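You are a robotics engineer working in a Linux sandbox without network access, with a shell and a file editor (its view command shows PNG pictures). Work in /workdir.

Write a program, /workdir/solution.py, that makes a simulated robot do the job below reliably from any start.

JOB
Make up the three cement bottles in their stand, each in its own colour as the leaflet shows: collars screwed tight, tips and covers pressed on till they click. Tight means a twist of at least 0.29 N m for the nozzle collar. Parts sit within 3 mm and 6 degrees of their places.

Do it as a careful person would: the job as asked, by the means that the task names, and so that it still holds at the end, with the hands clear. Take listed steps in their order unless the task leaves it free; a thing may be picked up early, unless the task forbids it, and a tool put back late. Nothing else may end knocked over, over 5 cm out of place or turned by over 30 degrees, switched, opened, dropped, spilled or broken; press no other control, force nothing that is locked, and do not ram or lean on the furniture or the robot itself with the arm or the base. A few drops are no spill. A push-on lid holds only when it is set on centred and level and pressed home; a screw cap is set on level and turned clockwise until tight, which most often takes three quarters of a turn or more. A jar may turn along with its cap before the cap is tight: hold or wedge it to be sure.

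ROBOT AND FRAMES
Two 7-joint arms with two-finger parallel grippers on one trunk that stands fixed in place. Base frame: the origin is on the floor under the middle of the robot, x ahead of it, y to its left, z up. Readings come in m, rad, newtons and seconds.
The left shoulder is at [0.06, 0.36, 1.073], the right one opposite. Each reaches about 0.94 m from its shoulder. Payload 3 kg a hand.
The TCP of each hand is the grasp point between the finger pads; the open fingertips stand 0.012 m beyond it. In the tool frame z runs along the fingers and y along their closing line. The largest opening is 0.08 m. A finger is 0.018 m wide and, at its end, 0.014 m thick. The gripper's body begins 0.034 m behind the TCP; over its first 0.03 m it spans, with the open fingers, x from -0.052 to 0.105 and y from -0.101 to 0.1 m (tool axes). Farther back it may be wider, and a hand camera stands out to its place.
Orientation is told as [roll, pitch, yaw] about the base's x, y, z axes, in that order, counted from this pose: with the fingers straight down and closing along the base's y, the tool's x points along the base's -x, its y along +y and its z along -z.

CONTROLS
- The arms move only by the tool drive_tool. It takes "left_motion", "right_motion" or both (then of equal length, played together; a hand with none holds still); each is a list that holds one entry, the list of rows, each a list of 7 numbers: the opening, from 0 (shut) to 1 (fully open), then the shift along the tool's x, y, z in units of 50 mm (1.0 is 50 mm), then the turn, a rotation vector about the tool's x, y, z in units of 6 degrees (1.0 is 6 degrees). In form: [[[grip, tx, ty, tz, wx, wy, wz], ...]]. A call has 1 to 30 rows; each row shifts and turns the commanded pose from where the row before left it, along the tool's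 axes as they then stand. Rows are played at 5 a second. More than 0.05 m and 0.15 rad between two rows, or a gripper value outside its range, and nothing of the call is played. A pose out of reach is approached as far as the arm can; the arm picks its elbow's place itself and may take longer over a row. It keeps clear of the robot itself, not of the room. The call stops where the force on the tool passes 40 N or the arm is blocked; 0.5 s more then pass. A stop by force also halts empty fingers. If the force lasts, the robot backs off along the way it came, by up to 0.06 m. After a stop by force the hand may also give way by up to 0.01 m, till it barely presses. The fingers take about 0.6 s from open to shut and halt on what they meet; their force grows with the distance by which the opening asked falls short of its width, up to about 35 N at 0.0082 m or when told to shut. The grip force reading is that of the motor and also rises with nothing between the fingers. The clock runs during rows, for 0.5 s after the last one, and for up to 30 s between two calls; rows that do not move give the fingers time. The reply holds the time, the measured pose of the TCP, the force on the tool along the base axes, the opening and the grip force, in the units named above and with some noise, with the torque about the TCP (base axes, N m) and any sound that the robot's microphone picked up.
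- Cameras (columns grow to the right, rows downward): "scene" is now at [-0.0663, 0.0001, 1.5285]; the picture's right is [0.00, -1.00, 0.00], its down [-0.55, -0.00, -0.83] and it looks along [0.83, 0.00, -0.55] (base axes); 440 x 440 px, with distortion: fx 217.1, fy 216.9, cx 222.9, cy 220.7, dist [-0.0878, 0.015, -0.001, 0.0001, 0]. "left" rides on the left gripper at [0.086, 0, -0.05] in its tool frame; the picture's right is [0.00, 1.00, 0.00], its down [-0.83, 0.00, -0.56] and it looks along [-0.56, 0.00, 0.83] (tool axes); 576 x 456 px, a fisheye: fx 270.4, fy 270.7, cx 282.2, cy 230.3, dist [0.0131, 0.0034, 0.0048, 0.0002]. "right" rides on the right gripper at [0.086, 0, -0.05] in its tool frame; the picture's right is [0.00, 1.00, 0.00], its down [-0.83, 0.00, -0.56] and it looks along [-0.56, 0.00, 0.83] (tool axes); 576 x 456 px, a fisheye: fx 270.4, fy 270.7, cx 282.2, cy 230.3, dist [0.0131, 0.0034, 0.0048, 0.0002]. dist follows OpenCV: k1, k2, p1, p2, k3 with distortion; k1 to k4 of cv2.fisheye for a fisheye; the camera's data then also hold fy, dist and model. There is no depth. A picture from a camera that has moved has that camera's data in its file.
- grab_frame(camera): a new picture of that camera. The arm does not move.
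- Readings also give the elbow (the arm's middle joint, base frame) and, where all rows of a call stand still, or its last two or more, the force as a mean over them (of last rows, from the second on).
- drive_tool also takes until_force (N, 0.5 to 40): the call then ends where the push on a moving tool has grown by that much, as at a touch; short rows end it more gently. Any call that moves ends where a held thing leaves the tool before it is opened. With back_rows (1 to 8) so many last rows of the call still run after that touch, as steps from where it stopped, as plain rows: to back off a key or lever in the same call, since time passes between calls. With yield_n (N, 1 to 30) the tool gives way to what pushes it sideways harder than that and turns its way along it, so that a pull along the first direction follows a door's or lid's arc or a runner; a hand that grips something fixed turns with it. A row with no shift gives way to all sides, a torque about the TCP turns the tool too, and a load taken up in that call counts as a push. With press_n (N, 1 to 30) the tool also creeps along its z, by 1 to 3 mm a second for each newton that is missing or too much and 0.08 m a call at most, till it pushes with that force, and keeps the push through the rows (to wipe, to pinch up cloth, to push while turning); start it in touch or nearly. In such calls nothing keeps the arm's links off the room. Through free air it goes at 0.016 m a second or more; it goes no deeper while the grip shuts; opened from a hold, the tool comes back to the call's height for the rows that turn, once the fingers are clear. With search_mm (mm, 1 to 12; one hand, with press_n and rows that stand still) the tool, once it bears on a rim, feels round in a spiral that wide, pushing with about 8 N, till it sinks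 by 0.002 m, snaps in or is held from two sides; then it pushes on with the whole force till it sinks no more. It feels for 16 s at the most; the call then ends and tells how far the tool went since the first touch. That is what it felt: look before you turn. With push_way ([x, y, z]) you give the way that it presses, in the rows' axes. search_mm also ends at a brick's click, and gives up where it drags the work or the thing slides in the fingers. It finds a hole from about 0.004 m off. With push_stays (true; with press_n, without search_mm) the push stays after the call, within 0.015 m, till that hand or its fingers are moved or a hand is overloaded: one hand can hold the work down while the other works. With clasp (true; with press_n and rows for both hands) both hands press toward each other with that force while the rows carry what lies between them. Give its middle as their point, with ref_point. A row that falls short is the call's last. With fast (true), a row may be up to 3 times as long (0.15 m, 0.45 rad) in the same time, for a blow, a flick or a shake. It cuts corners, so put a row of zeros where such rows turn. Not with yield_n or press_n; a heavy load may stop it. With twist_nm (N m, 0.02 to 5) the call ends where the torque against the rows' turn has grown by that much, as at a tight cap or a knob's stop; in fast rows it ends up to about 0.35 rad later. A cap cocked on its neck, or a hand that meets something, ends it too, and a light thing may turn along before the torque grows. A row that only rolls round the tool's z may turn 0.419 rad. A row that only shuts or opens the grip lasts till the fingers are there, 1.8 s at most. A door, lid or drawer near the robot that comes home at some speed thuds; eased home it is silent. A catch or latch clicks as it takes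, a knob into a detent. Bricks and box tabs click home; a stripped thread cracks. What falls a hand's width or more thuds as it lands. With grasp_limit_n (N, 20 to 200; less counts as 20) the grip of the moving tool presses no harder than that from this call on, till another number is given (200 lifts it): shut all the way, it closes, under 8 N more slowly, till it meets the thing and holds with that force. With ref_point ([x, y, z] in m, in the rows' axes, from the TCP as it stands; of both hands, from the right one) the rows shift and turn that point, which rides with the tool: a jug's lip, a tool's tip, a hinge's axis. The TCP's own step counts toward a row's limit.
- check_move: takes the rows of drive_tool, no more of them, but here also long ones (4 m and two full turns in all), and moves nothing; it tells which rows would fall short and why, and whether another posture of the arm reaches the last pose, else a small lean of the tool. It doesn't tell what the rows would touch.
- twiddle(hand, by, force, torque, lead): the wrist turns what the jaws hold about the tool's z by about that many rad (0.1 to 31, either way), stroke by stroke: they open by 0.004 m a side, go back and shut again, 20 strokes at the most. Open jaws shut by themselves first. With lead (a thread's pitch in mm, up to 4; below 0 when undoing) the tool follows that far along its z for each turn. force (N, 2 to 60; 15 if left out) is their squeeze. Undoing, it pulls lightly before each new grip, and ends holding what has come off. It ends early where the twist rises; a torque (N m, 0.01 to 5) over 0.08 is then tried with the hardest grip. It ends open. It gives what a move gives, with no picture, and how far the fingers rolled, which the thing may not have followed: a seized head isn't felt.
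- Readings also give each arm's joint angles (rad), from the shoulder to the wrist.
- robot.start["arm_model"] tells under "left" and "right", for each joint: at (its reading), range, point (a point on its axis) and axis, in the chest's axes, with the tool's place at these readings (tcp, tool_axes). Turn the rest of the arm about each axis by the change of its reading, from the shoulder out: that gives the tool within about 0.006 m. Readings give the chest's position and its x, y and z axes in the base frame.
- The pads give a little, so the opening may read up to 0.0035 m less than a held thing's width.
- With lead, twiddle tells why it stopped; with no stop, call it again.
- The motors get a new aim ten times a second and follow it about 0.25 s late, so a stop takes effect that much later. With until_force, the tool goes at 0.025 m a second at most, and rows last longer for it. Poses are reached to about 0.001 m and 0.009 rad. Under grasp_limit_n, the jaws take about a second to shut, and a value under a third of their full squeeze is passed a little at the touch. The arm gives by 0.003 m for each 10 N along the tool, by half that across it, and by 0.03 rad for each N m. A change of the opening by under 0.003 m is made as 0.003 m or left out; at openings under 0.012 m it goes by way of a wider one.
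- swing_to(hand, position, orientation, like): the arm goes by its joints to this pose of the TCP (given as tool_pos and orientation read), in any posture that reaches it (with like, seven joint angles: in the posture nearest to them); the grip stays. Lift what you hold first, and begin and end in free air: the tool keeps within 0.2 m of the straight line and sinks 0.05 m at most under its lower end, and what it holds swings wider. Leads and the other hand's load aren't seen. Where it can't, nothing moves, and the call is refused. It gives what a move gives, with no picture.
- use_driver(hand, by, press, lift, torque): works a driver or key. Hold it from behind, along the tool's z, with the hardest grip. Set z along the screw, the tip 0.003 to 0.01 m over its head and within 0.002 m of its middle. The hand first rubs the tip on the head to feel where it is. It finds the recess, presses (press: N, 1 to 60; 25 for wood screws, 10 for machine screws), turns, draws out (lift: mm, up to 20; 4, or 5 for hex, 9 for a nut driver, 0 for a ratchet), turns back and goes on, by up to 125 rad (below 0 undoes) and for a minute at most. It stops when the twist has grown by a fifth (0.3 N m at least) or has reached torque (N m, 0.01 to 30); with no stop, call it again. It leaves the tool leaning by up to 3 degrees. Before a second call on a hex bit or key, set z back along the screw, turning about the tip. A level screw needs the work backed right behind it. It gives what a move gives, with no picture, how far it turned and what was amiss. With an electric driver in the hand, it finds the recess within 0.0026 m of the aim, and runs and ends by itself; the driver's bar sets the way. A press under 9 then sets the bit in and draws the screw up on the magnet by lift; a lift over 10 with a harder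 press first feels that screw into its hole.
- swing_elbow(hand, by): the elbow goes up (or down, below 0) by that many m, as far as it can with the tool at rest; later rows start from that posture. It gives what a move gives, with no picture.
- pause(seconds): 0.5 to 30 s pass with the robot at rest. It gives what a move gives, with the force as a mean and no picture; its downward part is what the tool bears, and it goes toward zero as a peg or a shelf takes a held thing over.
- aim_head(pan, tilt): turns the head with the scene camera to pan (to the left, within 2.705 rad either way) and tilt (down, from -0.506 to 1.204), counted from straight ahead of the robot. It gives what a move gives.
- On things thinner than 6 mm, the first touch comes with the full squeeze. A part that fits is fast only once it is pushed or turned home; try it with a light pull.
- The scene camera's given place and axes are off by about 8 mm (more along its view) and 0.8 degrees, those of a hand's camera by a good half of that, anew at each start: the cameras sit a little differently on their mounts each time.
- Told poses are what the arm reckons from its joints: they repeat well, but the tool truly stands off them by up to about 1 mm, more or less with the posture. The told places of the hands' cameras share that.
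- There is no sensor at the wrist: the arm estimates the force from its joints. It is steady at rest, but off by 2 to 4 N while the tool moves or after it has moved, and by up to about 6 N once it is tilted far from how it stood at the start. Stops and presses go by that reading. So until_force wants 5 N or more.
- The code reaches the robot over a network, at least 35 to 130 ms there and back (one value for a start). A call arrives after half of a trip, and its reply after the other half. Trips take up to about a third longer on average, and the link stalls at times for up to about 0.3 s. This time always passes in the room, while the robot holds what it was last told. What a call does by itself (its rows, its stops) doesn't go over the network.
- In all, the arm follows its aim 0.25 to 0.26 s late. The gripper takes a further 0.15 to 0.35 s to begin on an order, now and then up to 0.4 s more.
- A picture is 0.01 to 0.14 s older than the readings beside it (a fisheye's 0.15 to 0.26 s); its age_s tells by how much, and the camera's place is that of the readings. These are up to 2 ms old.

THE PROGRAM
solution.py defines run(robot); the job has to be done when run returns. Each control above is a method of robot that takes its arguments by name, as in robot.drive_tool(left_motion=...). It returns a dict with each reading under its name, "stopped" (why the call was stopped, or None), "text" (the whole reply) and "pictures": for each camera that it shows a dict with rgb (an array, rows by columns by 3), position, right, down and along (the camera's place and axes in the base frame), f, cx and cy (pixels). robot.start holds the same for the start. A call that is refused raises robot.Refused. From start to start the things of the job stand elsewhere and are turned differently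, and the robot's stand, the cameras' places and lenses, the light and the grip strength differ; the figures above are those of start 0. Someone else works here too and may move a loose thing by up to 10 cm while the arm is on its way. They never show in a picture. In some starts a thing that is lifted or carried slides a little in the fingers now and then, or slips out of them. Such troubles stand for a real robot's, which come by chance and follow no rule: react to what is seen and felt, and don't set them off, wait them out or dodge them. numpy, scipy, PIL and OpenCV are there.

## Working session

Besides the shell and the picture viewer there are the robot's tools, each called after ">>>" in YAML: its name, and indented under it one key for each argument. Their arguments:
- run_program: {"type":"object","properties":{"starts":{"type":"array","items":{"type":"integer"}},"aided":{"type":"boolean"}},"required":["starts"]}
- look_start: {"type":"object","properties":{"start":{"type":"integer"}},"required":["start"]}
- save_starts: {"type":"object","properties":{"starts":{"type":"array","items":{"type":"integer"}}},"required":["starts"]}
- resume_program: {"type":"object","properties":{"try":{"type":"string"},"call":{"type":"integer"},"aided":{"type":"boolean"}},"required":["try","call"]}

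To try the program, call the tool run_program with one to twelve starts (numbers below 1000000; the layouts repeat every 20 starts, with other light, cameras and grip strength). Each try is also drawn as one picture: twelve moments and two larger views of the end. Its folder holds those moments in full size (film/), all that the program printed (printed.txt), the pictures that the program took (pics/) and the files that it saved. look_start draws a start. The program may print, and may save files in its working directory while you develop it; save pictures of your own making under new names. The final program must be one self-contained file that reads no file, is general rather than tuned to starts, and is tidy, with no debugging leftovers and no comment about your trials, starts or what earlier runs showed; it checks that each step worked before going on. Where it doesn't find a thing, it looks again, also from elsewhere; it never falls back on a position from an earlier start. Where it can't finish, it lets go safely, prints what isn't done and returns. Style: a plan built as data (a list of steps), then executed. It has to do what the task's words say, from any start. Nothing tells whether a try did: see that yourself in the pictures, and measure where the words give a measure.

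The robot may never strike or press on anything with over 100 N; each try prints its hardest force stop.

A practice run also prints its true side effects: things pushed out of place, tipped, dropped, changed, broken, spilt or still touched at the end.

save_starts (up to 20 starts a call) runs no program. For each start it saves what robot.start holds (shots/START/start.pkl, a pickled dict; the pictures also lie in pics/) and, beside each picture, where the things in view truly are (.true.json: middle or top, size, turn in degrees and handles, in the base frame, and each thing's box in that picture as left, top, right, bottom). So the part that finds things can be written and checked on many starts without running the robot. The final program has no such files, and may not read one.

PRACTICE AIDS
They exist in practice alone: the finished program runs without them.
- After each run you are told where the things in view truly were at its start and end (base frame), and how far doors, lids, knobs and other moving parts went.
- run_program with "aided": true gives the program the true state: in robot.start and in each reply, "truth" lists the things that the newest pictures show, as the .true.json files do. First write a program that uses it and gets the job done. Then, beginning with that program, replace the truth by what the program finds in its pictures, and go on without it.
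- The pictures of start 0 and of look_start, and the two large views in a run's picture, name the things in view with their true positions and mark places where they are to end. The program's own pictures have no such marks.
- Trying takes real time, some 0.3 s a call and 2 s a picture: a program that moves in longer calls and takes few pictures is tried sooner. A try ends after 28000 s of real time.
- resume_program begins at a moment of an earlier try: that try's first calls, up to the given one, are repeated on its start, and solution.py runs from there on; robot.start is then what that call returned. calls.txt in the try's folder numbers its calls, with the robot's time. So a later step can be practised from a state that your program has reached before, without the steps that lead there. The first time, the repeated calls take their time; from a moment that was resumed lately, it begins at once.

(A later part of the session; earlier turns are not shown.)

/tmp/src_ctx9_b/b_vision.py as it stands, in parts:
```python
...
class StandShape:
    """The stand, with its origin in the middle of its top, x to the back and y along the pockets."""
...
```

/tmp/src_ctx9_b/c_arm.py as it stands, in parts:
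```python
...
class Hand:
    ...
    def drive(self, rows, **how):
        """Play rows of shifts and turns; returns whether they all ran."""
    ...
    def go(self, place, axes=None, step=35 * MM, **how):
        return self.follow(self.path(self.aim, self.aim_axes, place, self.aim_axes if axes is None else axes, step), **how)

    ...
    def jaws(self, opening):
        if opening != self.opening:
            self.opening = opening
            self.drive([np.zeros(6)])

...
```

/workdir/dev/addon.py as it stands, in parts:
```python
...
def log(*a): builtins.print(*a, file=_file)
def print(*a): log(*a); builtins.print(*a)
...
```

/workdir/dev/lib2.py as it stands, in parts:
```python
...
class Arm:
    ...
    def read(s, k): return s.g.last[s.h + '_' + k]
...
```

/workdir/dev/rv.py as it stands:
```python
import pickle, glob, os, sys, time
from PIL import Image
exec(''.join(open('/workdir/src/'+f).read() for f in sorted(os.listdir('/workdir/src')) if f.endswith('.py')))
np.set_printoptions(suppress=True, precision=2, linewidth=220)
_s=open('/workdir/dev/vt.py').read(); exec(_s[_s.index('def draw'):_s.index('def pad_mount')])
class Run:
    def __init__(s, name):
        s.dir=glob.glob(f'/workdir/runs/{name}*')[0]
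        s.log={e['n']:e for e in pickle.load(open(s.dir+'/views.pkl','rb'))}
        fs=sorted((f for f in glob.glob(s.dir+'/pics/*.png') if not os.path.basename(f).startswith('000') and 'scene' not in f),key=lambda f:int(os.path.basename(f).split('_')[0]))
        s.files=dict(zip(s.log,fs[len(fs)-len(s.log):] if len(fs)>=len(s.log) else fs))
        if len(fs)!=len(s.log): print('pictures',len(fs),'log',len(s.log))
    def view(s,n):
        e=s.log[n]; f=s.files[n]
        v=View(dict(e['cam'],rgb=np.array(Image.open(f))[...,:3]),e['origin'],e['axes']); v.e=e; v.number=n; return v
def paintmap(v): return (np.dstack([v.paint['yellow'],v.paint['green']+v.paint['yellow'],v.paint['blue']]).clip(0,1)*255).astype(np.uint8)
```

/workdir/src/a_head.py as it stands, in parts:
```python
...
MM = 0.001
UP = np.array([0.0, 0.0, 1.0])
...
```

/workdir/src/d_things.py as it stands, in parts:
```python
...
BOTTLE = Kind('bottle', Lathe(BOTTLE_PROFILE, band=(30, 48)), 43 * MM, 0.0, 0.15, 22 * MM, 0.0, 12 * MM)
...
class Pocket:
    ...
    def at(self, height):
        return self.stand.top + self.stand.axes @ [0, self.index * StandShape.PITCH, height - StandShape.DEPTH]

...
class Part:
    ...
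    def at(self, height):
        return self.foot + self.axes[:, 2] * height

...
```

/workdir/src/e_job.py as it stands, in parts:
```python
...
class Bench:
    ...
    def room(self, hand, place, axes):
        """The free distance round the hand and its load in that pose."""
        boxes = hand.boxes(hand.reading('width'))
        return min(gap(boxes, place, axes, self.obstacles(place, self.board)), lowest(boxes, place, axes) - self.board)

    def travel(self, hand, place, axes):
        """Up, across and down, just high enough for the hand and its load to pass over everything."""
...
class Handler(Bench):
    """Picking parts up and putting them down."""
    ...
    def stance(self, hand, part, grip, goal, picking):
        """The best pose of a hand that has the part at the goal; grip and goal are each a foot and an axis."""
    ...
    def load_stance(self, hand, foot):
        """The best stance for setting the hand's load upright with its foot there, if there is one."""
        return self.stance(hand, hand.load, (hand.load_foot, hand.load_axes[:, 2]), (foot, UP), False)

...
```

```bash
cd /workdir && cat src/c_arm.py | sed -n 1,252p
```

```text
# ---------------------------------------------------------------- hands

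def tool_axes(yaw, tilt=0.0):
    """Fingers down, turned by yaw; a tilt above zero lowers the camera."""
    return turn(UP * yaw) @ turn([0, -tilt, 0]) @ FINGERS_DOWN


class Link:
    """The robot, and its latest readings."""

    def __init__(self, robot):
        self.robot, self.reply = robot, robot.start

    def call(self, control, **arguments):
        try:
            self.reply = getattr(self.robot, control)(**arguments)
        except self.robot.Refused as refusal:
            raise Trouble(f'{control} was refused: {refusal}') from None
        return self.reply


class Hand:
    SHIFT_UNIT, TURN_UNIT, OPEN = 50 * MM, np.radians(6), 80 * MM
    PAD = np.array([0, 0, 4 * MM])
    TWIST_LIMIT, TUCKED = np.radians(142), -0.15
    UPPER_ARM, FOREARM = 0.326, 0.392
    BODY = (((-22, -101, -110), (22, 101, -34)), ((-52, -16, -80), (-20, 16, -45)), ((72, -15, -82), (112, 15, -43)),
            ((-50, -50, -260), (50, 50, -110)))
    FINGER = (((-9, 0, -6), (9, 14, 12)), ((-11, 8, -34), (11, 27, -6)))

    def __init__(self, link, side):
        self.link, self.side = link, side
        self.sign = 1 if side == 'left' else -1
        self.shoulder = np.array([0.06, 0.36 * self.sign, 1.073])
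        self.lens = np.array([0.086, 0.0, -0.0504])
        self.lens_axes = turn([0, -np.arctan2(0.5617, 0.8273), 0]) @ turn(UP * np.pi / 2)
        self.opening = self.OPEN
        self.load = self.load_foot = self.load_axes = None
        self.aim, self.aim_axes = self.place, self.axes

    def reading(self, name):
        return np.array(self.link.reply[f'{self.side}_{name}'])

    @property
    def place(self):
        return self.reading('tool_pos')

    @property
    def axes(self):
        return Rotation.from_euler('xyz', self.reading('orientation')).as_matrix() @ FINGERS_DOWN

    @property
    def is_level(self):
        return self.axes[2, 2] > -0.3

    @property
    def load_pose(self):
        return self.place + self.axes @ self.load_foot, self.axes @ self.load_axes

    def is_at(self, place, axes, shift, spin):
        return length((place - self.place) * [1, 1, 0.5]) < shift and length(turn_of(axes @ self.axes.T)) < spin

    def wrist(self, place, axes):
        """Where the end of the forearm lies from the shoulder in that pose."""
        flange = place - self.shoulder - 0.207 * axes[:, 2]
        return flange - 0.088 * unit(flange - (flange @ axes[:, 2]) * axes[:, 2])

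    def spare_reach(self, place, axes):
        return self.UPPER_ARM + self.FOREARM - length(self.wrist(place, axes))

    def wrist_bend(self, place, axes):
        """How far the fingers point below the line of the forearm; near zero the wrist flips and the elbow drops."""
        wrist = self.wrist(place, axes)
        far = length(wrist)
        cosine = (far ** 2 + self.FOREARM ** 2 - self.UPPER_ARM ** 2) / (2 * far * self.FOREARM)
        slope = np.arccos(min(cosine, 1.0)) - np.arcsin(wrist[2] / far) + 0.21
        return -np.arcsin(axes[:, 2] @ (np.sin(slope) * unit(wrist * [1, 1, 0]) + np.cos(slope) * UP))

    def strain(self, place, axes):
        """How awkward a pose is for the arm to take from where it is; endless if it cannot."""
        spare, twist, bend = self.spare_reach(place, axes), self.twist(place, axes), self.wrist_bend(place, axes)
        jut = self.sign * self.wrist(place, axes)[1] - max(0.0, self.sign * (place - self.shoulder)[1])
        if spare < 0 or abs(twist) > self.TWIST_LIMIT or bend < 0.15 or jut > 40 * MM:
            return np.inf
        return (0.1 * abs(twist - 0.8 * self.sign) + 0.03 * length(turn_of(axes @ self.axes.T))
                + max(0.0, 0.5 - spare / (40 * MM)) + max(0.0, 0.4 - bend))

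    def within_reach(self, place, axes):
        while self.spare_reach(place, axes) < 3 * MM:
            place = place + 2 * MM * unit(self.shoulder - place)
        return place

    def middle_yaw(self, place):
        """The yaw at which the wrist's last joint is in the middle of its range."""
        return bearing(place - self.shoulder) - 0.8 * self.sign

    def posture(self, place, axes):
        """A pose as seven numbers that can be blended: place, lean and a yaw within the wrist's range."""
        lean = swing(-UP, axes[:, 2])
        twist = bearing(-turn(-lean) @ axes[:, 0]) - self.middle_yaw(place)
        return np.r_[place, lean, self.middle_yaw(place) + (twist + np.pi) % (2 * np.pi) - np.pi]

    def twist(self, place, axes):
        return self.posture(place, axes)[6] - self.middle_yaw(place)

    def path(self, start, start_axes, end, end_axes, step):
        first, last = self.posture(start, start_axes), self.posture(end, end_axes)
        change = last - first
        count = int(max(length(change[:3]) / step, (length(change[3:6]) + abs(change[6])) / 0.13)) + 1
        return [(pose[:3], turn(pose[3:6]) @ tool_axes(pose[6])) for pose in np.linspace(first, last, count + 1)[1:]]

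    def boxes(self, opening, loaded=True):
        """Lowest and highest corners of the boxes that the hand and its load fill, in the tool frame."""
        finger = np.array(self.FINGER) * MM + [0, opening / 2, 0]
        boxes = [np.array(self.BODY) * MM, finger, np.sort(finger * [1, -1, 1], axis=1)]
        if loaded and self.load:
            points = self.load_foot + self.load.shape.surface @ self.load_axes.T
            boxes.append([[points.min(0), points.max(0)]])
        return np.concatenate(boxes)

    def drive(self, rows, **how):
        """Play rows of shifts and turns; returns whether they all ran."""
        rows = [[self.opening / self.OPEN, *map(float, row)] for row in rows]
        reply = self.link.call('drive_tool', **{f'{self.side}_motion': [rows]}, **how)
        stopped, shortfall = reply['stopped'], length(self.aim - self.place) * ('out of reach' in reply['text'])
        if stopped or shortfall or 'press_n' in how:
            self.aim, self.aim_axes = self.place, self.axes
        if self.load and (self.reading('width') < 2 * MM or 'left the tool' in (stopped or '')):
            part, self.load = self.load, None
            part.lose(self.place)
            raise Trouble(f'the {part} is not between the fingers')
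        if stopped and 'until_force' not in how:
            raise Trouble(f'the {self.side} hand was stopped: {stopped}')
        if shortfall > 12 * MM:
            raise Trouble(f'the {self.side} hand fell {shortfall / MM:.0f} mm short of its aim')
        return not stopped

    def follow(self, poses, **how):
        for start in range(0, len(poses), 30):
            rows = []
            for place, axes in poses[start:start + 30]:
                shift = np.round((place - self.aim) @ self.aim_axes, 4)
                spin = np.round(turn_of(self.aim_axes.T @ axes) / self.TURN_UNIT, 2)
                rows.append(np.r_[shift / self.SHIFT_UNIT, spin])
                self.aim = self.aim + self.aim_axes @ shift
                self.aim_axes = self.aim_axes @ turn(spin * self.TURN_UNIT)
            if not self.drive(rows, **how):
                return False
        return True

    def go(self, place, axes=None, step=35 * MM, **how):
        return self.follow(self.path(self.aim, self.aim_axes, place, self.aim_axes if axes is None else axes, step), **how)

    def cruise(self, place, axes):
        """A long way through free air; the elbow, which would drift sideways into the room, is kept tucked in."""
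        for _ in range(25):
            if abs(self.reading('joint angles')[2] - self.TUCKED) > 0.25:
                self.swing_to(self.place, self.axes, self.tucked_posture().tolist())
            poses = self.path(self.aim, self.aim_axes, place, axes, 35 * MM)
            self.follow(poses[:4])
            if len(poses) <= 4:
                return
        raise Trouble(f'the {self.side} hand does not get on its way')

    def tucked_posture(self):
        """The joint angles that leave the tool where it is and have the elbow a little inside the arm's upright plane."""
        model, angles = self.link.robot.start['arm_model'][self.side], self.reading('joint angles')
        for _ in range(20):
            spin, shift, screws = np.eye(3), np.zeros(3), []
            for point, axis, change in zip(np.array(model['point']), np.array(model['axis']), angles - model['at']):
                screws.append(np.r_[np.cross(spin @ point + shift, spin @ axis), spin @ axis])
                shift, spin = shift + spin @ (point - turn(axis * change) @ point), spin @ turn(axis * change)
            idle_way = np.linalg.svd(np.transpose(screws))[2][-1]
            angles = angles + idle_way * np.clip((self.TUCKED - angles[2]) / idle_way[2], -0.15, 0.15)
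        return angles

    def settle(self, place, axes):
        """Go to a pose in free air and take out what error is left."""
        self.go(place, axes, 8 * MM)
        for _ in range(4):
            miss, spin = place - self.place, turn_of(axes @ self.axes.T)
            if self.is_at(place, axes, 0.3 * MM, 0.01):
                break
            if self.is_at(place, axes, 8 * MM, 0.1):
                self.follow([(self.aim + 0.8 * miss, turn(0.8 * spin) @ self.aim_axes)])
            else:
                self.aim, self.aim_axes = self.place, self.axes
                self.go(place, axes, 8 * MM)
        self.aim, self.aim_axes = self.place, self.axes
        if not self.is_at(place, axes, 2 * MM, 0.05):
            raise Trouble(f'the {self.side} hand fell short of its aim')

    def roll(self, angle, step=0.4, **how):
        """Turn about the fingers' axis; above zero is clockwise as seen from the wrist."""
        count = int(np.ceil(abs(angle) / step))
        spin = round(angle / count / self.TURN_UNIT, 2)
        self.aim_axes = self.aim_axes @ turn(UP * spin * count * self.TURN_UNIT)
        self.drive([[0, 0, 0, 0, 0, spin]] * count, **how)

    def swing_to(self, place, axes, like):
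        angles = Rotation.from_matrix(axes @ FINGERS_DOWN).as_euler('xyz')
        stopped = self.link.call('swing_to', hand=self.side, position=place.tolist(), orientation=angles.tolist(),
                                 like=like)['stopped']
        self.aim, self.aim_axes = self.place, self.axes
        if stopped:
            raise Trouble(f'the {self.side} arm was stopped: {stopped}')

    def jaws(self, opening):
        if opening != self.opening:
            self.opening = opening
            self.drive([np.zeros(6)])

    def ease_open(self, by):
        self.jaws(min(self.OPEN, round(float(self.reading('width')) + by, 3)))

    def take(self, part):
        """Shut the fingers on a part; they centre it and, unless it lies end to end between them, square it up."""
        foot, axes = (part.foot - self.place) @ self.axes, self.axes.T @ part.axes
        if abs(axes[1, 2]) < 0.8:
            axes = turn(swing(axes[:, 2], unit(axes[:, 2] * [1, 0, 1]))) @ axes
        foot[1] = -axes[1, 2] * part.shape.height / 2
        self.load, self.load_foot, self.load_axes = part, foot, axes
        part.lose(part.foot)
        self.jaws(0.0)

    def look(self):
        self.link.call('pause', seconds=0.5)
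        picture = self.link.robot.grab_frame(camera=self.side)['pictures'][self.side]
        return View(picture, self.place + self.axes @ self.lens, self.axes @ self.lens_axes)

    def calibrate(self):
        """Find how the camera sits on its mount from where it shows the open finger pads."""
        self.jaws(self.OPEN)
        place, axes, matched = fit([self.look()], [PadShape(-1), PadShape(1)], 'black', self.place, self.axes,
                                   [4 * MM] * 3 + [0.005] * 3, reach=12 * MM)
        if matched < 0.8:
            raise Trouble(f'the {self.side} camera does not show the finger pads clearly')
        self.lens = (self.place + self.axes @ self.lens - place) @ axes
        self.lens_axes = axes.T @ self.axes @ self.lens_axes


def gap(boxes, place, axes, points):
    """The distance from boxes that ride on the tool to the nearest of the points."""
    local = ((points - place) @ axes)[:, None]
    return length(np.maximum(0, np.maximum(boxes[:, 0] - local, local - boxes[:, 1]))).min()


def lowest(boxes, place, axes):
    """The height of the lowest corner of boxes that ride on the tool."""
    return place[2] + (boxes * axes[2]).min(1).sum(1).min()
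```

```bash
cd /workdir && grep -n "^COLOURS" -A4 src/b_vision.py && cat > dev/x_drop5.py <<'E'
import random
rnd = random.Random(int(abs(robot.start['left_tool_pos'][0]) * 1e6))
_dropped = set()
_grasp0 = Handler.grasp
def _grasp(self, part, stance):
    _grasp0(self, part, stance)
    hand = stance.hand
    if part.kind is BOTTLE and str(part) not in _dropped:
        _dropped.add(str(part))
        for _ in range(50):
            off = np.array([rnd.uniform(-50, 35), rnd.uniform(-15, 65), rnd.uniform(15, 60)]) * MM
            st = self.load_stance(hand, part.base.at(StandShape.DEPTH) + off)
            if st and self.room(hand, st.place, st.axes) > 13 * MM: break
        else: return
        self.travel(hand, st.place, st.axes)
        load, hand.load, hand.opening = hand.load, None, 0.056
        a = rnd.uniform(0, 6.28); v = [0.05 * np.cos(a), 0.05 * np.sin(a), -0.1, 0, 0, 0]
        hand.drive([v] * 5); hand.aim, hand.aim_axes = hand.place, hand.axes
        hand.go(hand.aim + 50 * MM * UP)
        log(f"DROP {part} at {off / MM}")
        hand.load = load
        hand.jaws(0.0)
Handler.grasp = _grasp
E
EXTRA=dev/x_drop5.py ./build.sh dev "set the"
```

```text
5:COLOURS = {'blue': Colour((-0.92, 0.46), 0.27), 'green': Colour((-0.97, -0.47), 0.425), 'yellow': Colour((0.16, -1.25), 0.3)}
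6-
7-
8-def along(corners, spacing):
9-    """Points spread over a chain of straight lines, and the lines' directions there."""
1564 solution.py
```

>>> run_program:
  starts: [20,21,22,23,24,25]
  aided: true

```text
start 20: the program ran to its end; ended at 458 s after 393 calls; force stops 0; side effects: none; picture: runs/049_start20/film.png
truly, at the start (base frame, m): blue-banded bottle middle [0.72, 0.385, 0.766], turned -90.0 degrees; green-banded bottle middle [0.81, 0.33, 0.766], turned -90.0 degrees; yellow-banded bottle middle [0.81, 0.435, 0.766], turned -90.0 degrees; nozzle collar middle [0.83, -0.305, 0.743], turned -90.0 degrees; dispensing tip middle [0.75, -0.235, 0.752], turned -90.0 degrees; tip cover middle [0.68, -0.285, 0.75], turned -90.0 degrees; nozzle collar middle [0.83, -0.185, 0.743], turned -90.0 degrees; dispensing tip middle [0.75, -0.285, 0.752], turned -90.0 degrees; tip cover middle [0.68, -0.235, 0.75], turned -90.0 degrees; nozzle collar middle [0.83, -0.245, 0.743], turned -90.0 degrees; dispensing tip middle [0.75, -0.185, 0.752], turned -90.0 degrees; tip cover middle [0.68, -0.185, 0.75], turned -90.0 degrees; bottle stand middle [0.755, 0.055, 0.742], turned -90.0 degrees; cement bottle board middle [0.75, 0.055, 0.73], turned -90.0 degrees
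truly, at the end (base frame, m): blue-banded bottle middle [0.756, 0.13, 0.772], turned -104.0 degrees; green-banded bottle middle [0.755, 0.055, 0.772], turned -156.0 degrees; yellow-banded bottle middle [0.756, -0.02, 0.772], turned 166.0 degrees; nozzle collar middle [0.83, -0.305, 0.743], turned -90.0 degrees; dispensing tip middle [0.75, -0.235, 0.752], turned -90.0 degrees; tip cover middle [0.68, -0.285, 0.75], turned -90.0 degrees; nozzle collar middle [0.83, -0.185, 0.743], turned -90.0 degrees; dispensing tip middle [0.75, -0.285, 0.752], turned -90.0 degrees; tip cover middle [0.68, -0.235, 0.75], turned -90.0 degrees; nozzle collar middle [0.83, -0.245, 0.743], turned -90.0 degrees; dispensing tip middle [0.75, -0.185, 0.752], turned -90.0 degrees; tip cover middle [0.68, -0.185, 0.75], turned -90.0 degrees; bottle stand middle [0.755, 0.055, 0.742], turned -90.0 degrees; cement bottle board middle [0.75, 0.055, 0.73], turned -90.0 degrees; leaflet middle [1.051, 0.056, 0.853], turned -87.0 degrees
stand the blue bottle in its pocket: the blue bottle is not between the fingers
stand the green bottle in its pocket: the green bottle is not between the fingers
stand the yellow bottle in its pocket: the yellow bottle is not between the fingers

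start 21: the program ran to its end; ended at 373 s after 316 calls; force stops 0; side effects: none; picture: runs/049_start21/film.png
truly, at the start (base frame, m): blue-banded bottle middle [0.72, 0.385, 0.766], turned -90.0 degrees; green-banded bottle middle [0.81, 0.33, 0.766], turned -90.0 degrees; yellow-banded bottle middle [0.81, 0.435, 0.766], turned -90.0 degrees; nozzle collar middle [0.83, -0.305, 0.743], turned -90.0 degrees; dispensing tip middle [0.75, -0.235, 0.752], turned -90.0 degrees; tip cover middle [0.68, -0.285, 0.75], turned -90.0 degrees; nozzle collar middle [0.83, -0.185, 0.743], turned -90.0 degrees; dispensing tip middle [0.75, -0.285, 0.752], turned -90.0 degrees; tip cover middle [0.68, -0.235, 0.75], turned -90.0 degrees; nozzle collar middle [0.83, -0.245, 0.743], turned -90.0 degrees; dispensing tip middle [0.75, -0.185, 0.752], turned -90.0 degrees; tip cover middle [0.68, -0.185, 0.75], turned -90.0 degrees; bottle stand middle [0.755, 0.055, 0.742], turned -90.0 degrees; cement bottle board middle [0.75, 0.055, 0.73], turned -90.0 degrees
truly, at the end (base frame, m): blue-banded bottle middle [0.755, 0.129, 0.772], turned -61.0 degrees; green-banded bottle middle [0.755, 0.054, 0.772], turned -120.0 degrees; yellow-banded bottle middle [0.754, -0.02, 0.772], turned -112.0 degrees; nozzle collar middle [0.83, -0.305, 0.743], turned -90.0 degrees; dispensing tip middle [0.75, -0.235, 0.752], turned -90.0 degrees; tip cover middle [0.68, -0.285, 0.75], turned -90.0 degrees; nozzle collar middle [0.83, -0.185, 0.743], turned -90.0 degrees; dispensing tip middle [0.75, -0.285, 0.752], turned -90.0 degrees; tip cover middle [0.68, -0.235, 0.75], turned -90.0 degrees; nozzle collar middle [0.83, -0.245, 0.743], turned -90.0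 degrees; dispensing tip middle [0.75, -0.185, 0.752], turned -90.0 degrees; tip cover middle [0.68, -0.185, 0.75], turned -90.0 degrees; bottle stand middle [0.755, 0.055, 0.742], turned -90.0 degrees; cement bottle board middle [0.75, 0.055, 0.73], turned -90.0 degrees; leaflet middle [1.065, 0.104, 0.853], turned -88.0 degrees
stand the blue bottle in its pocket: the blue bottle is not between the fingers
stand the green bottle in its pocket: the green bottle is not between the fingers
stand the yellow bottle in its pocket: the yellow bottle is not between the fingers

start 22: the program ran to its end; ended at 1923 s after 1559 calls; force stops 0; side effects: none; picture: runs/049_start22/film.png
truly, at the start (base frame, m): blue-banded bottle middle [0.72, 0.385, 0.766], turned -90.0 degrees; green-banded bottle middle [0.81, 0.33, 0.766], turned -90.0 degrees; yellow-banded bottle middle [0.81, 0.435, 0.766], turned -90.0 degrees; nozzle collar middle [0.83, -0.305, 0.743], turned -90.0 degrees; dispensing tip middle [0.75, -0.235, 0.752], turned -90.0 degrees; tip cover middle [0.68, -0.285, 0.75], turned -90.0 degrees; nozzle collar middle [0.83, -0.185, 0.743], turned -90.0 degrees; dispensing tip middle [0.75, -0.285, 0.752], turned -90.0 degrees; tip cover middle [0.68, -0.235, 0.75], turned -90.0 degrees; nozzle collar middle [0.83, -0.245, 0.743], turned -90.0 degrees; dispensing tip middle [0.75, -0.185, 0.752], turned -90.0 degrees; tip cover middle [0.68, -0.185, 0.75], turned -90.0 degrees; bottle stand middle [0.755, 0.055, 0.742], turned -90.0 degrees; cement bottle board middle [0.75, 0.055, 0.73], turned -90.0 degrees
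truly, at the end (base frame, m): blue-banded bottle middle [0.755, 0.13, 0.772], turned -18.0 degrees; green-banded bottle middle [0.73, 0.129, 0.021], turned -113.0 degrees; yellow-banded bottle middle [0.755, -0.02, 0.772], turned 169.0 degrees; nozzle collar middle [0.83, -0.305, 0.743], turned -90.0 degrees; dispensing tip middle [0.75, -0.235, 0.752], turned -90.0 degrees; tip cover middle [0.68, -0.285, 0.75], turned -90.0 degrees; nozzle collar middle [0.83, -0.185, 0.743], turned -90.0 degrees; dispensing tip middle [0.75, -0.285, 0.752], turned -90.0 degrees; tip cover middle [0.68, -0.235, 0.75], turned -90.0 degrees; nozzle collar middle [0.83, -0.245, 0.743], turned -90.0 degrees; dispensing tip middle [0.75, -0.185, 0.752], turned -90.0 degrees; tip cover middle [0.68, -0.185, 0.75], turned -90.0 degrees; bottle stand middle [0.755, 0.055, 0.742], turned -90.0 degrees; cement bottle board middle [0.75, 0.055, 0.73], turned -90.0 degrees; leaflet middle [1.076, 0.064, 0.853], turned -98.0 degrees
stand the blue bottle in its pocket: the blue bottle is not between the fingers
stand the green bottle in its pocket: the green bottle is not between the fingers
stand the green bottle in its pocket: the green bottle is nowhere to be seen
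stand the green bottle in its pocket: the green bottle is nowhere to be seen
stand the green bottle in its pocket: the green bottle is nowhere to be seen
stand the green bottle in its pocket: the green bottle is nowhere to be seen
stand the green bottle in its pocket: the green bottle is nowhere to be seen
stand the yellow bottle in its pocket: the yellow bottle is not between the fingers

start 23: the program ran to its end; ended at 1767 s after 1462 calls; force stops 0; side effects: none; picture: runs/049_start23/film.png
truly, at the start (base frame, m): blue-banded bottle middle [0.72, 0.385, 0.766], turned -90.0 degrees; green-banded bottle middle [0.81, 0.33, 0.766], turned -90.0 degrees; yellow-banded bottle middle [0.81, 0.435, 0.766], turned -90.0 degrees; nozzle collar middle [0.83, -0.305, 0.743], turned -90.0 degrees; dispensing tip middle [0.75, -0.235, 0.752], turned -90.0 degrees; tip cover middle [0.68, -0.285, 0.75], turned -90.0 degrees; nozzle collar middle [0.83, -0.185, 0.743], turned -90.0 degrees; dispensing tip middle [0.75, -0.285, 0.752], turned -90.0 degrees; tip cover middle [0.68, -0.235, 0.75], turned -90.0 degrees; nozzle collar middle [0.83, -0.245, 0.743], turned -90.0 degrees; dispensing tip middle [0.75, -0.185, 0.752], turned -90.0 degrees; tip cover middle [0.68, -0.185, 0.75], turned -90.0 degrees; bottle stand middle [0.755, 0.055, 0.742], turned -90.0 degrees; cement bottle board middle [0.75, 0.055, 0.73], turned -90.0 degrees
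truly, at the end (base frame, m): blue-banded bottle middle [0.755, 0.13, 0.772], turned -91.0 degrees; yellow-banded bottle middle [0.754, -0.02, 0.772], turned -120.0 degrees; dispensing tip middle [0.75, -0.235, 0.752], turned -90.0 degrees; nozzle collar middle [0.83, -0.185, 0.743], turned -90.0 degrees; nozzle collar middle [0.83, -0.245, 0.743], turned -90.0 degrees; dispensing tip middle [0.75, -0.185, 0.752], turned -90.0 degrees; tip cover middle [0.68, -0.185, 0.75], turned -90.0 degrees; bottle stand middle [0.755, 0.055, 0.742], turned -90.0 degrees; cement bottle board middle [0.75, 0.055, 0.73], turned -90.0 degrees; leaflet middle [1.056, 0.061, 0.853], turned -91.0 degrees
stand the blue bottle in its pocket: the blue bottle is not between the fingers
stand the blue bottle in its pocket: the blue bottle is not under the open fingers
stand the green bottle in its pocket: the green bottle is not between the fingers
stand the green bottle in its pocket: the green bottle is nowhere to be seen
stand the green bottle in its pocket: the green bottle is nowhere to be seen
stand the green bottle in its pocket: the green bottle is nowhere to be seen
stand the green bottle in its pocket: the green bottle is nowhere to be seen
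stand the green bottle in its pocket: the green bottle is nowhere to be seen
stand the yellow bottle in its pocket: the yellow bottle is not between the fingers

start 24: the program ran to its end; ended at 712 s after 592 calls; force stops 0; side effects: none; picture: runs/049_start24/film.png
truly, at the start (base frame, m): blue-banded bottle middle [0.72, 0.385, 0.766], turned -90.0 degrees; green-banded bottle middle [0.81, 0.33, 0.766], turned -90.0 degrees; yellow-banded bottle middle [0.81, 0.435, 0.766], turned -90.0 degrees; nozzle collar middle [0.83, -0.305, 0.743], turned -90.0 degrees; dispensing tip middle [0.75, -0.235, 0.752], turned -90.0 degrees; tip cover middle [0.68, -0.285, 0.75], turned -90.0 degrees; nozzle collar middle [0.83, -0.185, 0.743], turned -90.0 degrees; dispensing tip middle [0.75, -0.285, 0.752], turned -90.0 degrees; tip cover middle [0.68, -0.235, 0.75], turned -90.0 degrees; nozzle collar middle [0.83, -0.245, 0.743], turned -90.0 degrees; dispensing tip middle [0.75, -0.185, 0.752], turned -90.0 degrees; tip cover middle [0.68, -0.185, 0.75], turned -90.0 degrees; bottle stand middle [0.755, 0.055, 0.742], turned -90.0 degrees; cement bottle board middle [0.75, 0.055, 0.73], turned -90.0 degrees
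truly, at the end (base frame, m): blue-banded bottle middle [0.755, 0.131, 0.772], turned -56.0 degrees; green-banded bottle middle [0.754, 0.054, 0.772], turned -165.0 degrees; yellow-banded bottle middle [0.766, -0.035, 0.776], turned -177.0 degrees; nozzle collar middle [0.83, -0.305, 0.743], turned -90.0 degrees; dispensing tip middle [0.75, -0.235, 0.752], turned -90.0 degrees; tip cover middle [0.68, -0.285, 0.75], turned -90.0 degrees; dispensing tip middle [0.75, -0.285, 0.752], turned -90.0 degrees; tip cover middle [0.68, -0.235, 0.75], turned -90.0 degrees; nozzle collar middle [0.83, -0.245, 0.743], turned -90.0 degrees; dispensing tip middle [0.75, -0.185, 0.752], turned -90.0 degrees; tip cover middle [0.68, -0.185, 0.75], turned -90.0 degrees
stand the blue bottle in its pocket: the blue bottle is not between the fingers
stand the blue bottle in its pocket: the hand met something on its way to the blue bottle
stand the green bottle in its pocket: the green bottle is not between the fingers
stand the yellow bottle in its pocket: the yellow bottle is not between the fingers
stand the yellow bottle in its pocket: the yellow bottle is not under the open fingers
stand the yellow bottle in its pocket: the yellow bottle is not under the open fingers
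stand the yellow bottle in its pocket: the yellow bottle is not under the open fingers
stand the yellow bottle in its pocket: the yellow bottle is not under the open fingers
stand the yellow bottle in its pocket: the yellow bottle is not under the open fingers

start 25: the program ran to its end; ended at 534 s after 444 calls; force stops 0; side effects: none; picture: runs/049_start25/film.png
truly, at the start (base frame, m): blue-banded bottle middle [0.72, 0.385, 0.766], turned -90.0 degrees; green-banded bottle middle [0.81, 0.33, 0.766], turned -90.0 degrees; yellow-banded bottle middle [0.81, 0.435, 0.766], turned -90.0 degrees; nozzle collar middle [0.83, -0.305, 0.743], turned -90.0 degrees; dispensing tip middle [0.75, -0.235, 0.752], turned -90.0 degrees; tip cover middle [0.68, -0.285, 0.75], turned -90.0 degrees; nozzle collar middle [0.83, -0.185, 0.743], turned -90.0 degrees; dispensing tip middle [0.75, -0.285, 0.752], turned -90.0 degrees; tip cover middle [0.68, -0.235, 0.75], turned -90.0 degrees; nozzle collar middle [0.83, -0.245, 0.743], turned -90.0 degrees; dispensing tip middle [0.75, -0.185, 0.752], turned -90.0 degrees; tip cover middle [0.68, -0.185, 0.75], turned -90.0 degrees; bottle stand middle [0.755, 0.055, 0.742], turned -90.0 degrees; cement bottle board middle [0.75, 0.055, 0.73], turned -90.0 degrees
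truly, at the end (base frame, m): blue-banded bottle middle [0.755, 0.13, 0.772], turned -106.0 degrees; green-banded bottle middle [0.754, 0.054, 0.772], turned -119.0 degrees; yellow-banded bottle middle [0.755, -0.021, 0.772], turned 32.0 degrees; nozzle collar middle [0.83, -0.305, 0.743], turned -90.0 degrees; dispensing tip middle [0.75, -0.235, 0.752], turned -90.0 degrees; tip cover middle [0.68, -0.285, 0.75], turned -90.0 degrees; nozzle collar middle [0.83, -0.185, 0.743], turned -90.0 degrees; dispensing tip middle [0.75, -0.285, 0.752], turned -90.0 degrees; tip cover middle [0.68, -0.235, 0.75], turned -90.0 degrees; nozzle collar middle [0.83, -0.245, 0.743], turned -90.0 degrees; dispensing tip middle [0.75, -0.185, 0.752], turned -88.0 degrees; tip cover middle [0.68, -0.185, 0.75], turned -90.0 degrees; bottle stand middle [0.755, 0.055, 0.742], turned -90.0 degrees; cement bottle board middle [0.75, 0.055, 0.73], turned -90.0 degrees; leaflet middle [1.058, 0.142, 0.853], turned -92.0 degrees
stand the blue bottle in its pocket: the blue bottle is not between the fingers
stand the green bottle in its pocket: the green bottle is not between the fingers
stand the yellow bottle in its pocket: the yellow bottle is not between the fingers
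```

```bash
cd /workdir && for s in 22 23; do echo "--- $s"; grep -A14 'DROP green' runs/049_start$s/log.txt | cut -c1-200; done; echo --- 24; grep -A40 'DROP yellow' runs/049_start24/log.txt | cut -c1-200
```

```text
--- 22
DROP green bottle at [ 3.  -5.5 41.9]
   #263 drive_tool  ['heard: thud']
stand the green bottle in its pocket: the green bottle is not between the fingers
== #263 t=318 real 448 cpu 41: back off
== #264 t=319 real 449 cpu 41: stand the green bottle in its pocket
   #273 search cpu 3.0
      not found green bottle [([0.755, 0.13, 0.772], 0, -18.0), ([0.73, 0.129, 0.021], 90, -113.0), ([0.81, 0.435, 0.766], 0, -90.0)]
   #285 search cpu 1.4
      not found green bottle [([0.755, 0.13, 0.772], 0, -18.0), ([0.73, 0.129, 0.021], 90, -113.0), ([0.81, 0.435, 0.766], 0, -90.0)]
   #295 search cpu 0.6
      not found green bottle [([0.755, 0.13, 0.772], 0, -18.0), ([0.73, 0.129, 0.021], 90, -113.0), ([0.81, 0.435, 0.766], 0, -90.0)]
   #307 search cpu 2.6
      not found green bottle [([0.755, 0.13, 0.772], 0, -18.0), ([0.73, 0.129, 0.021], 90, -113.0), ([0.81, 0.435, 0.766], 0, -90.0)]
   #321 search cpu 1.2
      not found green bottle [([0.755, 0.13, 0.772], 0, -18.0), ([0.73, 0.129, 0.021], 90, -113.0), ([0.81, 0.435, 0.766], 0, -90.0)]
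--- 23
DROP green bottle at [-8.5 -6.9 41.6]
   #239 drive_tool  ['heard: thud, thud']
stand the green bottle in its pocket: the green bottle is not between the fingers
== #239 t=282 real 396 cpu 39: back off
== #240 t=283 real 397 cpu 39: stand the green bottle in its pocket
   #249 search cpu 1.8
      not found green bottle [([0.755, 0.13, 0.772], 0, -91.0), ([0.309, 0.036, 0.021], 90, 129.0), ([0.81, 0.435, 0.766], 0, -90.0)]
   #260 search cpu 2.1
      not found green bottle [([0.755, 0.13, 0.772], 0, -91.0), ([0.309, 0.036, 0.021], 90, 129.0), ([0.81, 0.435, 0.766], 0, -90.0)]
   #271 search cpu 0.5
      not found green bottle [([0.755, 0.13, 0.772], 0, -91.0), ([0.309, 0.036, 0.021], 90, 129.0), ([0.81, 0.435, 0.766], 0, -90.0)]
   #284 search cpu 2.8
      not found green bottle [([0.755, 0.13, 0.772], 0, -91.0), ([0.309, 0.036, 0.021], 90, 129.0), ([0.81, 0.435, 0.766], 0, -90.0)]
   #297 search cpu 1.1
      not found green bottle [([0.755, 0.13, 0.772], 0, -91.0), ([0.309, 0.036, 0.021], 90, 129.0), ([0.81, 0.435, 0.766], 0, -90.0)]
--- 24
DROP yellow bottle at [ 0.9  6.6 56.1]
stand the yellow bottle in its pocket: the yellow bottle is not between the fingers
== #441 t=533 real 749 cpu 58: back off
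== #442 t=534 real 750 cpu 58: stand the yellow bottle in its pocket
   #457 search cpu 4.5
      found yellow bottle [755.2   5.5 774. ] iou 0.71 err [-4.2  3.  -2. ] tilt 90.0/86 yaw -177.0
   #464 examine yellow bottle True [765.5 -35.5 777.4] dir -89 err [-0.5 -0.5  1.4] tilt 90.0/86 yaw -177.0
   grasp yellow bottle right cost 2.53 yaw 91 lean 28 cam -0.47 bend 0.58 open 62 askew 0.00 cpu 0.6
stand the yellow bottle in its pocket: the yellow bottle is not under the open fingers
== #478 t=577 real 808 cpu 66: back off
== #479 t=579 real 810 cpu 66: stand the yellow bottle in its pocket
   #492 examine yellow bottle True [765.8 -35.2 776.7] dir -90 err [-0.2 -0.2  0.7] tilt 90.0/86 yaw -177.0
   grasp yellow bottle right cost 2.54 yaw 90 lean 28 cam -0.47 bend 0.58 open 62 askew 0.00 cpu 0.6
stand the yellow bottle in its pocket: the yellow bottle is not under the open fingers
== #506 t=609 real 846 cpu 70: back off
== #507 t=611 real 848 cpu 70: stand the yellow bottle in its pocket
   #519 examine yellow bottle True [765.6 -35.  776.8] dir -90 err [-0.4 -0.   0.8] tilt 90.0/86 yaw -177.0
   grasp yellow bottle right cost 2.54 yaw 90 lean 28 cam -0.47 bend 0.58 open 62 askew 0.00 cpu 0.8
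stand the yellow bottle in its pocket: the yellow bottle is not under the open fingers
== #533 t=640 real 883 cpu 73: back off
== #534 t=642 real 885 cpu 73: stand the yellow bottle in its pocket
   #547 examine yellow bottle True [765.7 -35.1 776.8] dir -90 err [-0.3 -0.1  0.8] tilt 90.0/86 yaw -177.0
   grasp yellow bottle right cost 2.54 yaw 90 lean 28 cam -0.47 bend 0.58 open 62 askew 0.00 cpu 0.9
stand the yellow bottle in its pocket: the yellow bottle is not under the open fingers
== #558 t=670 real 924 cpu 77: back off
== #559 t=672 real 925 cpu 77: stand the yellow bottle in its pocket
   #571 examine yellow bottle True [765.6 -35.2 777. ] dir -89 err [-0.4 -0.2  1. ] tilt 90.0/86 yaw -177.0
   grasp yellow bottle right cost 2.54 yaw 91 lean 28 cam -0.47 bend 0.58 open 62 askew 0.00 cpu 0.5
stand the yellow bottle in its pocket: the yellow bottle is not under the open fingers
== #583 t=700 real 959 cpu 79: back off
== #584 t=702 real 961 cpu 79: clear the hands
== #592 t=712 real 971 cpu 80: set the blue collar on its bottle
```

```bash
cd /workdir && sed -n 100,298p src/b_vision.py
```

```text
    def outline(self, eye):
        pieces = [(self.edge, self.ways, np.cross(UP, self.ways))]
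        for place in self.empty_pockets:
            rim, outward = circle(self.POCKET, 0.0, 2 * MM)
            pieces.append((rim + [0, place * self.PITCH, 0], np.cross(UP, outward), -outward))
        points, ways, outward = (np.vstack(column) for column in zip(*pieces))
        return points, across(points, ways, outward, eye), np.zeros(len(points), bool)


class PadShape:
    """The black pad of one open finger as its own hand's camera sees it, in the tool frame."""
    CHAINS = ([(6, -1.0, 11.7), (6, 9.0, 11.8)], [(9, 9.15, 8.0), (9, 9.2, -4.5)], [(8, 8.4, -5.2), (-8, 8.4, -5.2)],
              [(-9, 7.5, -5.25), (-9, 0.5, -5.2)], [(-9, 0.1, -4.5), (-9, 0.1, 0.0)],
              [(-9, -0.2, 7.0), (-6, -0.2, 11.0), (-3, -0.2, 12.0)])

    def __init__(self, side):
        self.scale = np.array([1, side, 1]) * MM

    def outline(self, eye):
        chains = [along((np.array(chain) + [0, 40, 0]) * self.scale, 0.7 * MM) for chain in self.CHAINS]
        points, ways = (np.vstack(column) for column in zip(*chains))
        return points, across(points, ways, points - [0, 44, 3] * self.scale, eye), np.ones(len(points), bool)


# ---------------------------------------------------------------- seeing

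# shown: share of a part's coloured area that shows its colour; overlap: the same, less what shows outside it.
Match = namedtuple('Match', 'shown overlap middle')


class View:
    """One picture of a hand's fisheye camera, and where it was taken from."""
    GLINT = cv2.getStructuringElement(cv2.MORPH_ELLIPSE, (7, 7))

    def __init__(self, picture, origin, axes):
        self.origin, self.axes = origin, axes
        self.focus = np.array([picture['f'], picture['fy']])
        self.centre = np.array([picture['cx'], picture['cy']])
        self.dist = np.array(picture['dist'])
        self.rgb = cv2.GaussianBlur(picture['rgb'].astype(np.float32), (0, 0), 0.6)
        logs = np.log(self.rgb + 6)
        chroma = logs[..., [0, 2]] - logs[..., 1:2]
        usable = chroma[::3, ::3][((self.rgb.min(2) > 40) & (self.rgb.max(2) < 245))[::3, ::3]]
        white = np.array([0.02, -0.07])
        for spread in (0.22, 0.15, 0.12):
            white = np.median(usable[length(usable - white) < spread], 0)
        self.paint = {}
        for name, (tint, faintest) in COLOURS.items():
            share = (chroma - white) @ tint / np.dot(tint, tint)
            stray = np.abs((chroma - white) @ [tint[1], -tint[0]]) / np.dot(tint, tint)
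            paint = np.clip(4 * (share - faintest), 0, 1) * np.clip(3 - 6 * stray / share.clip(0.1), 0, 1)
            self.paint[name] = cv2.morphologyEx(paint.astype(np.float32), cv2.MORPH_CLOSE, self.GLINT)
        self.paint['black'] = -logs.mean(2)
        self.paint['grey'] = np.clip(2 - length(chroma - white) / 0.1, 0, 1).astype(np.float32) * (self.rgb.max(2) > 25)

    def stretch(self, angle):
        return 1 + sum(k * angle ** (2 * n + 2) for n, k in enumerate(self.dist))

    def project(self, points):
        local = (points - self.origin) @ self.axes
        aside = np.hypot(local[..., 0], local[..., 1]) + 1e-12
        angle = np.arctan2(aside, local[..., 2])
        return self.centre + self.focus * local[..., :2] * (angle * self.stretch(angle) / aside)[..., None]

    def ray(self, pixel):
        offset = (pixel - self.centre) / self.focus
        angle = bent = length(offset) + 1e-12
        for _ in range(5):
            angle = bent / self.stretch(angle)
        return self.axes @ np.r_[np.sin(angle) * offset / bent, np.cos(angle)]

    def patches(self, colour):
        """The middles of the patches of a colour."""
        _, _, stats, middles = cv2.connectedComponentsWithStats((self.paint[colour] > 0.5).astype(np.uint8))
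        return middles[1:][stats[1:, cv2.CC_STAT_AREA] >= 30]

    def match(self, shape, colour, place, axes):
        """How a part in that pose would agree with the colour seen there."""
        rings = place + shape.rings @ axes.T
        pixels = self.project(rings)
        low = np.maximum(pixels.min((0, 1)).astype(int) - 5, 0)
        high = np.maximum(pixels.max((0, 1)).astype(int) + 6, 0)
        seen = self.paint[colour][low[1]:high[1], low[0]:high[0]]
        mask = np.zeros(seen.shape, np.uint8)
        for k in np.argsort(-length((rings[1:] + rings[:-1]).mean(1) / 2 - self.origin)) if seen.size else ():
            hull = cv2.convexHull(((pixels[k:k + 2] - low) * 16).reshape(-1, 2).astype(np.int32))
            cv2.fillConvexPoly(mask, hull, int(shape.painted[k]), shift=4)
        if not mask.any():
            return Match(0.0, 0.0, pixels.mean((0, 1)))
        seen = cv2.dilate(seen, cv2.getStructuringElement(cv2.MORPH_CROSS, (3, 3)))
        common = np.minimum(seen, mask).sum()
        return Match(common / mask.sum(), common / np.maximum(seen, mask).sum(), low + np.argwhere(mask).mean(0)[::-1])

    def frames(self, point):
        """Whether a point lies near by and well inside the picture."""
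        return length(point - self.origin) < 0.3 and (np.abs(self.project(point) - self.centre) < (210, 190)).all()

    @staticmethod
    def sample(image, pixels):
        return cv2.remap(image, pixels.astype(np.float32), None, cv2.INTER_LINEAR, borderMode=cv2.BORDER_REPLICATE)

    def lines(self, points, normals):
        """Pixels of edge points, the directions across them in the picture, and metres per pixel that way."""
        pixels = self.project(points)
        step = (self.project(points + normals * 0.1 * MM) - pixels) / (0.1 * MM)
        return pixels, unit(step), 1 / length(step)

    def rough_offsets(self, points, normals, coloured, colour, reach):
        """How far each edge point is off along its normal when the outline slides as a whole, in m."""
        pixels, ways, scale = self.lines(points, normals)
        limit = int(np.clip(reach / np.median(scale), 2, 40))
        shifts = np.mgrid[-limit:limit + 1, -limit:limit + 1].reshape(2, -1).T
        spots, step = pixels[:, None] + shifts, 1.5 * ways[:, None]
        change = self.sample(self.rgb, spots - step) - self.sample(self.rgb, spots + step)
        score = np.minimum(length(change) / 80, 0.5)
        if coloured.any():
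            paint = self.paint[colour]
            score[coloured] = (self.sample(paint, spots - step) - self.sample(paint, spots + step))[coloured]
        best = shifts[np.argmax(score.mean(0) - 0.03 * np.sum(shifts ** 2, 1) / limit ** 2)]
        return ways @ best * scale, scale, np.ones(len(points))

    def edge_offsets(self, points, normals, coloured, colour, reach):
        """How far the nearest fitting edge lies from each point along its normal, in m, and how clear it is."""
        pixels, ways, scale = self.lines(points, normals)
        steps = np.arange(-reach - 1.5, reach + 1.6, 0.5)
        spots = pixels[:, None] + steps[:, None] * ways[:, None]
        sideways = (ways @ [[0, 1], [-1, 0]])[:, None]
        tones = sum(self.sample(self.rgb, spots + side * sideways) for side in (-1, 0, 1)) / 3
        slope = length(tones[:, 2:] - tones[:, :-2])[:, 1:-1]
        score = slope[:, 1:-1] * (slope[:, 1:-1] >= np.maximum(slope[:, 2:], slope[:, :-2]))
        if coloured.any():
            paint = self.sample(self.paint[colour], spots)
            score[coloured] *= np.clip(2 * (paint[:, :-6] - paint[:, 6:]), 0, 1)[coloured]
        best = np.argmax(np.sqrt(score) * (1 - 0.6 * (steps[3:-3] / reach) ** 2), axis=1)
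        rows = np.arange(len(points))
        before, peak, after = (slope[rows, best + k] for k in range(3))
        fine = np.clip((before - after) / (4 * np.minimum(before - 2 * peak + after, -1e-6)), -0.25, 0.25)
        shown = (np.abs(pixels - self.centre) < np.array(self.rgb.shape[1::-1]) / 2 - 8).all(1)
        return (steps[3:-3][best] + fine) * scale, scale, np.clip(score[rows, best] / 6 - 0.4, 0, 1) * shown


def fit(views, shapes, colour, place, axes, doubt, frame=np.eye(3), reach=10 * MM):
    """Move shapes, as one body, till their outlines lie on the edges in the views.

    doubt tells how far the given pose may be off: three shifts and three turns along the frame's axes.
    Returns the place, the axes and the share of the outline that lies on edges.
    """
    state, stiffness = np.zeros(7), np.diag(1 / np.r_[doubt, 0.4] ** 2)
    for search, tolerance in ((None, 1e3), (None, 1e3), (4, 2), (3, 1.2), (2, 0.8), (2, 0.6), (2, 0.6)):
        now, lean = place + frame @ state[:3], turn(frame @ state[3:6]) @ axes
        rows, misses, weights = [], [], []
        for view, shape in product(views, shapes):
            points, normals, coloured = shape.outline((view.origin - now) @ lean)
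            levers, normals = points @ lean.T, normals @ lean.T
            if search is None:
                offsets, scale, clear = view.rough_offsets(now + levers, normals, coloured, colour, reach)
            else:
                offsets, scale, clear = view.edge_offsets(now + levers, normals, coloured, colour, search)
            slopes = np.c_[normals @ frame, np.cross(levers, normals) @ frame] / scale[:, None]
            rows.append(np.c_[slopes, np.ones(len(points))] * (np.arange(7) < (7 if search else 3)))
            misses.append(offsets / scale - state[6])
            weights.append(clear)
        rows, misses, weights = np.vstack(rows), np.concatenate(misses), np.concatenate(weights)
        step = np.zeros(7)
        for _ in range(4):
            trust = weights / (1 + ((misses - rows @ step) / tolerance) ** 2) ** 2
            step = np.linalg.solve(rows.T * trust @ rows + stiffness, rows.T * trust @ misses - stiffness @ state)
        state += step
        reach = 2 * MM
    matched = np.mean((np.abs(misses - rows @ step) < 0.8) & (weights > 0.3))
    return place + frame @ state[:3], turn(frame @ state[3:6]) @ axes, matched


def meet(views, pixels):
    """The point nearest to the rays through one pixel of each view, and how far it lies from them."""
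    rays = [view.ray(pixel) for view, pixel in zip(views, pixels)]
    flats = [np.eye(3) - np.outer(ray, ray) for ray in rays]
    point = np.linalg.solve(sum(flats) + 1e-9 * np.eye(3), sum(flat @ view.origin for flat, view in zip(flats, views)))
    return point, max(length(flat @ (point - view.origin)) for flat, view in zip(flats, views))


def spots(views, colour):
    """The places ahead of the cameras where all the views show a patch of the colour."""
    meetings = (meet(views, pixels) for pixels in product(*(view.patches(colour) for view in views)))
    return [point for point, miss in meetings if miss < 4 * MM and 0.03 < (point - views[0].origin) @ views[0].axes[:, 2] < 0.5]


def lay_on(views, shape, colour, spot, axes):
    """Centre a shape with these axes on the patch of colour at a spot; returns how well they overlap, and its place."""
    place = spot - axes @ shape.rings.mean((0, 1))
    place = place + spot - meet(views, [view.match(shape, colour, place, axes).middle for view in views])[0]
    return np.mean([view.match(shape, colour, place, axes).overlap for view in views]), place


def painted(views, colour, points):
    """The share of the points that show the colour."""
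    return np.mean([view.sample(view.paint[colour], view.project(points)[None]) for view in views])
```

```bash
cd /workdir && cat > /tmp/v1.py <<'E'
exec(open('/workdir/dev/rv.py').read())
r=Run(sys.argv[1]); ns=sorted(r.log); print([n for n in ns if n>int(sys.argv[2])][:8])
ims=[np.array(Image.open(r.files[n]))[...,:3] for n in ns if n>int(sys.argv[2])][:2]
Image.fromarray(np.hstack(ims)).save('/tmp/v1.png')
E
python3 /tmp/v1.py 049_start24 463
```

```text
[464, 478, 489, 492, 506, 515, 519, 533]
```

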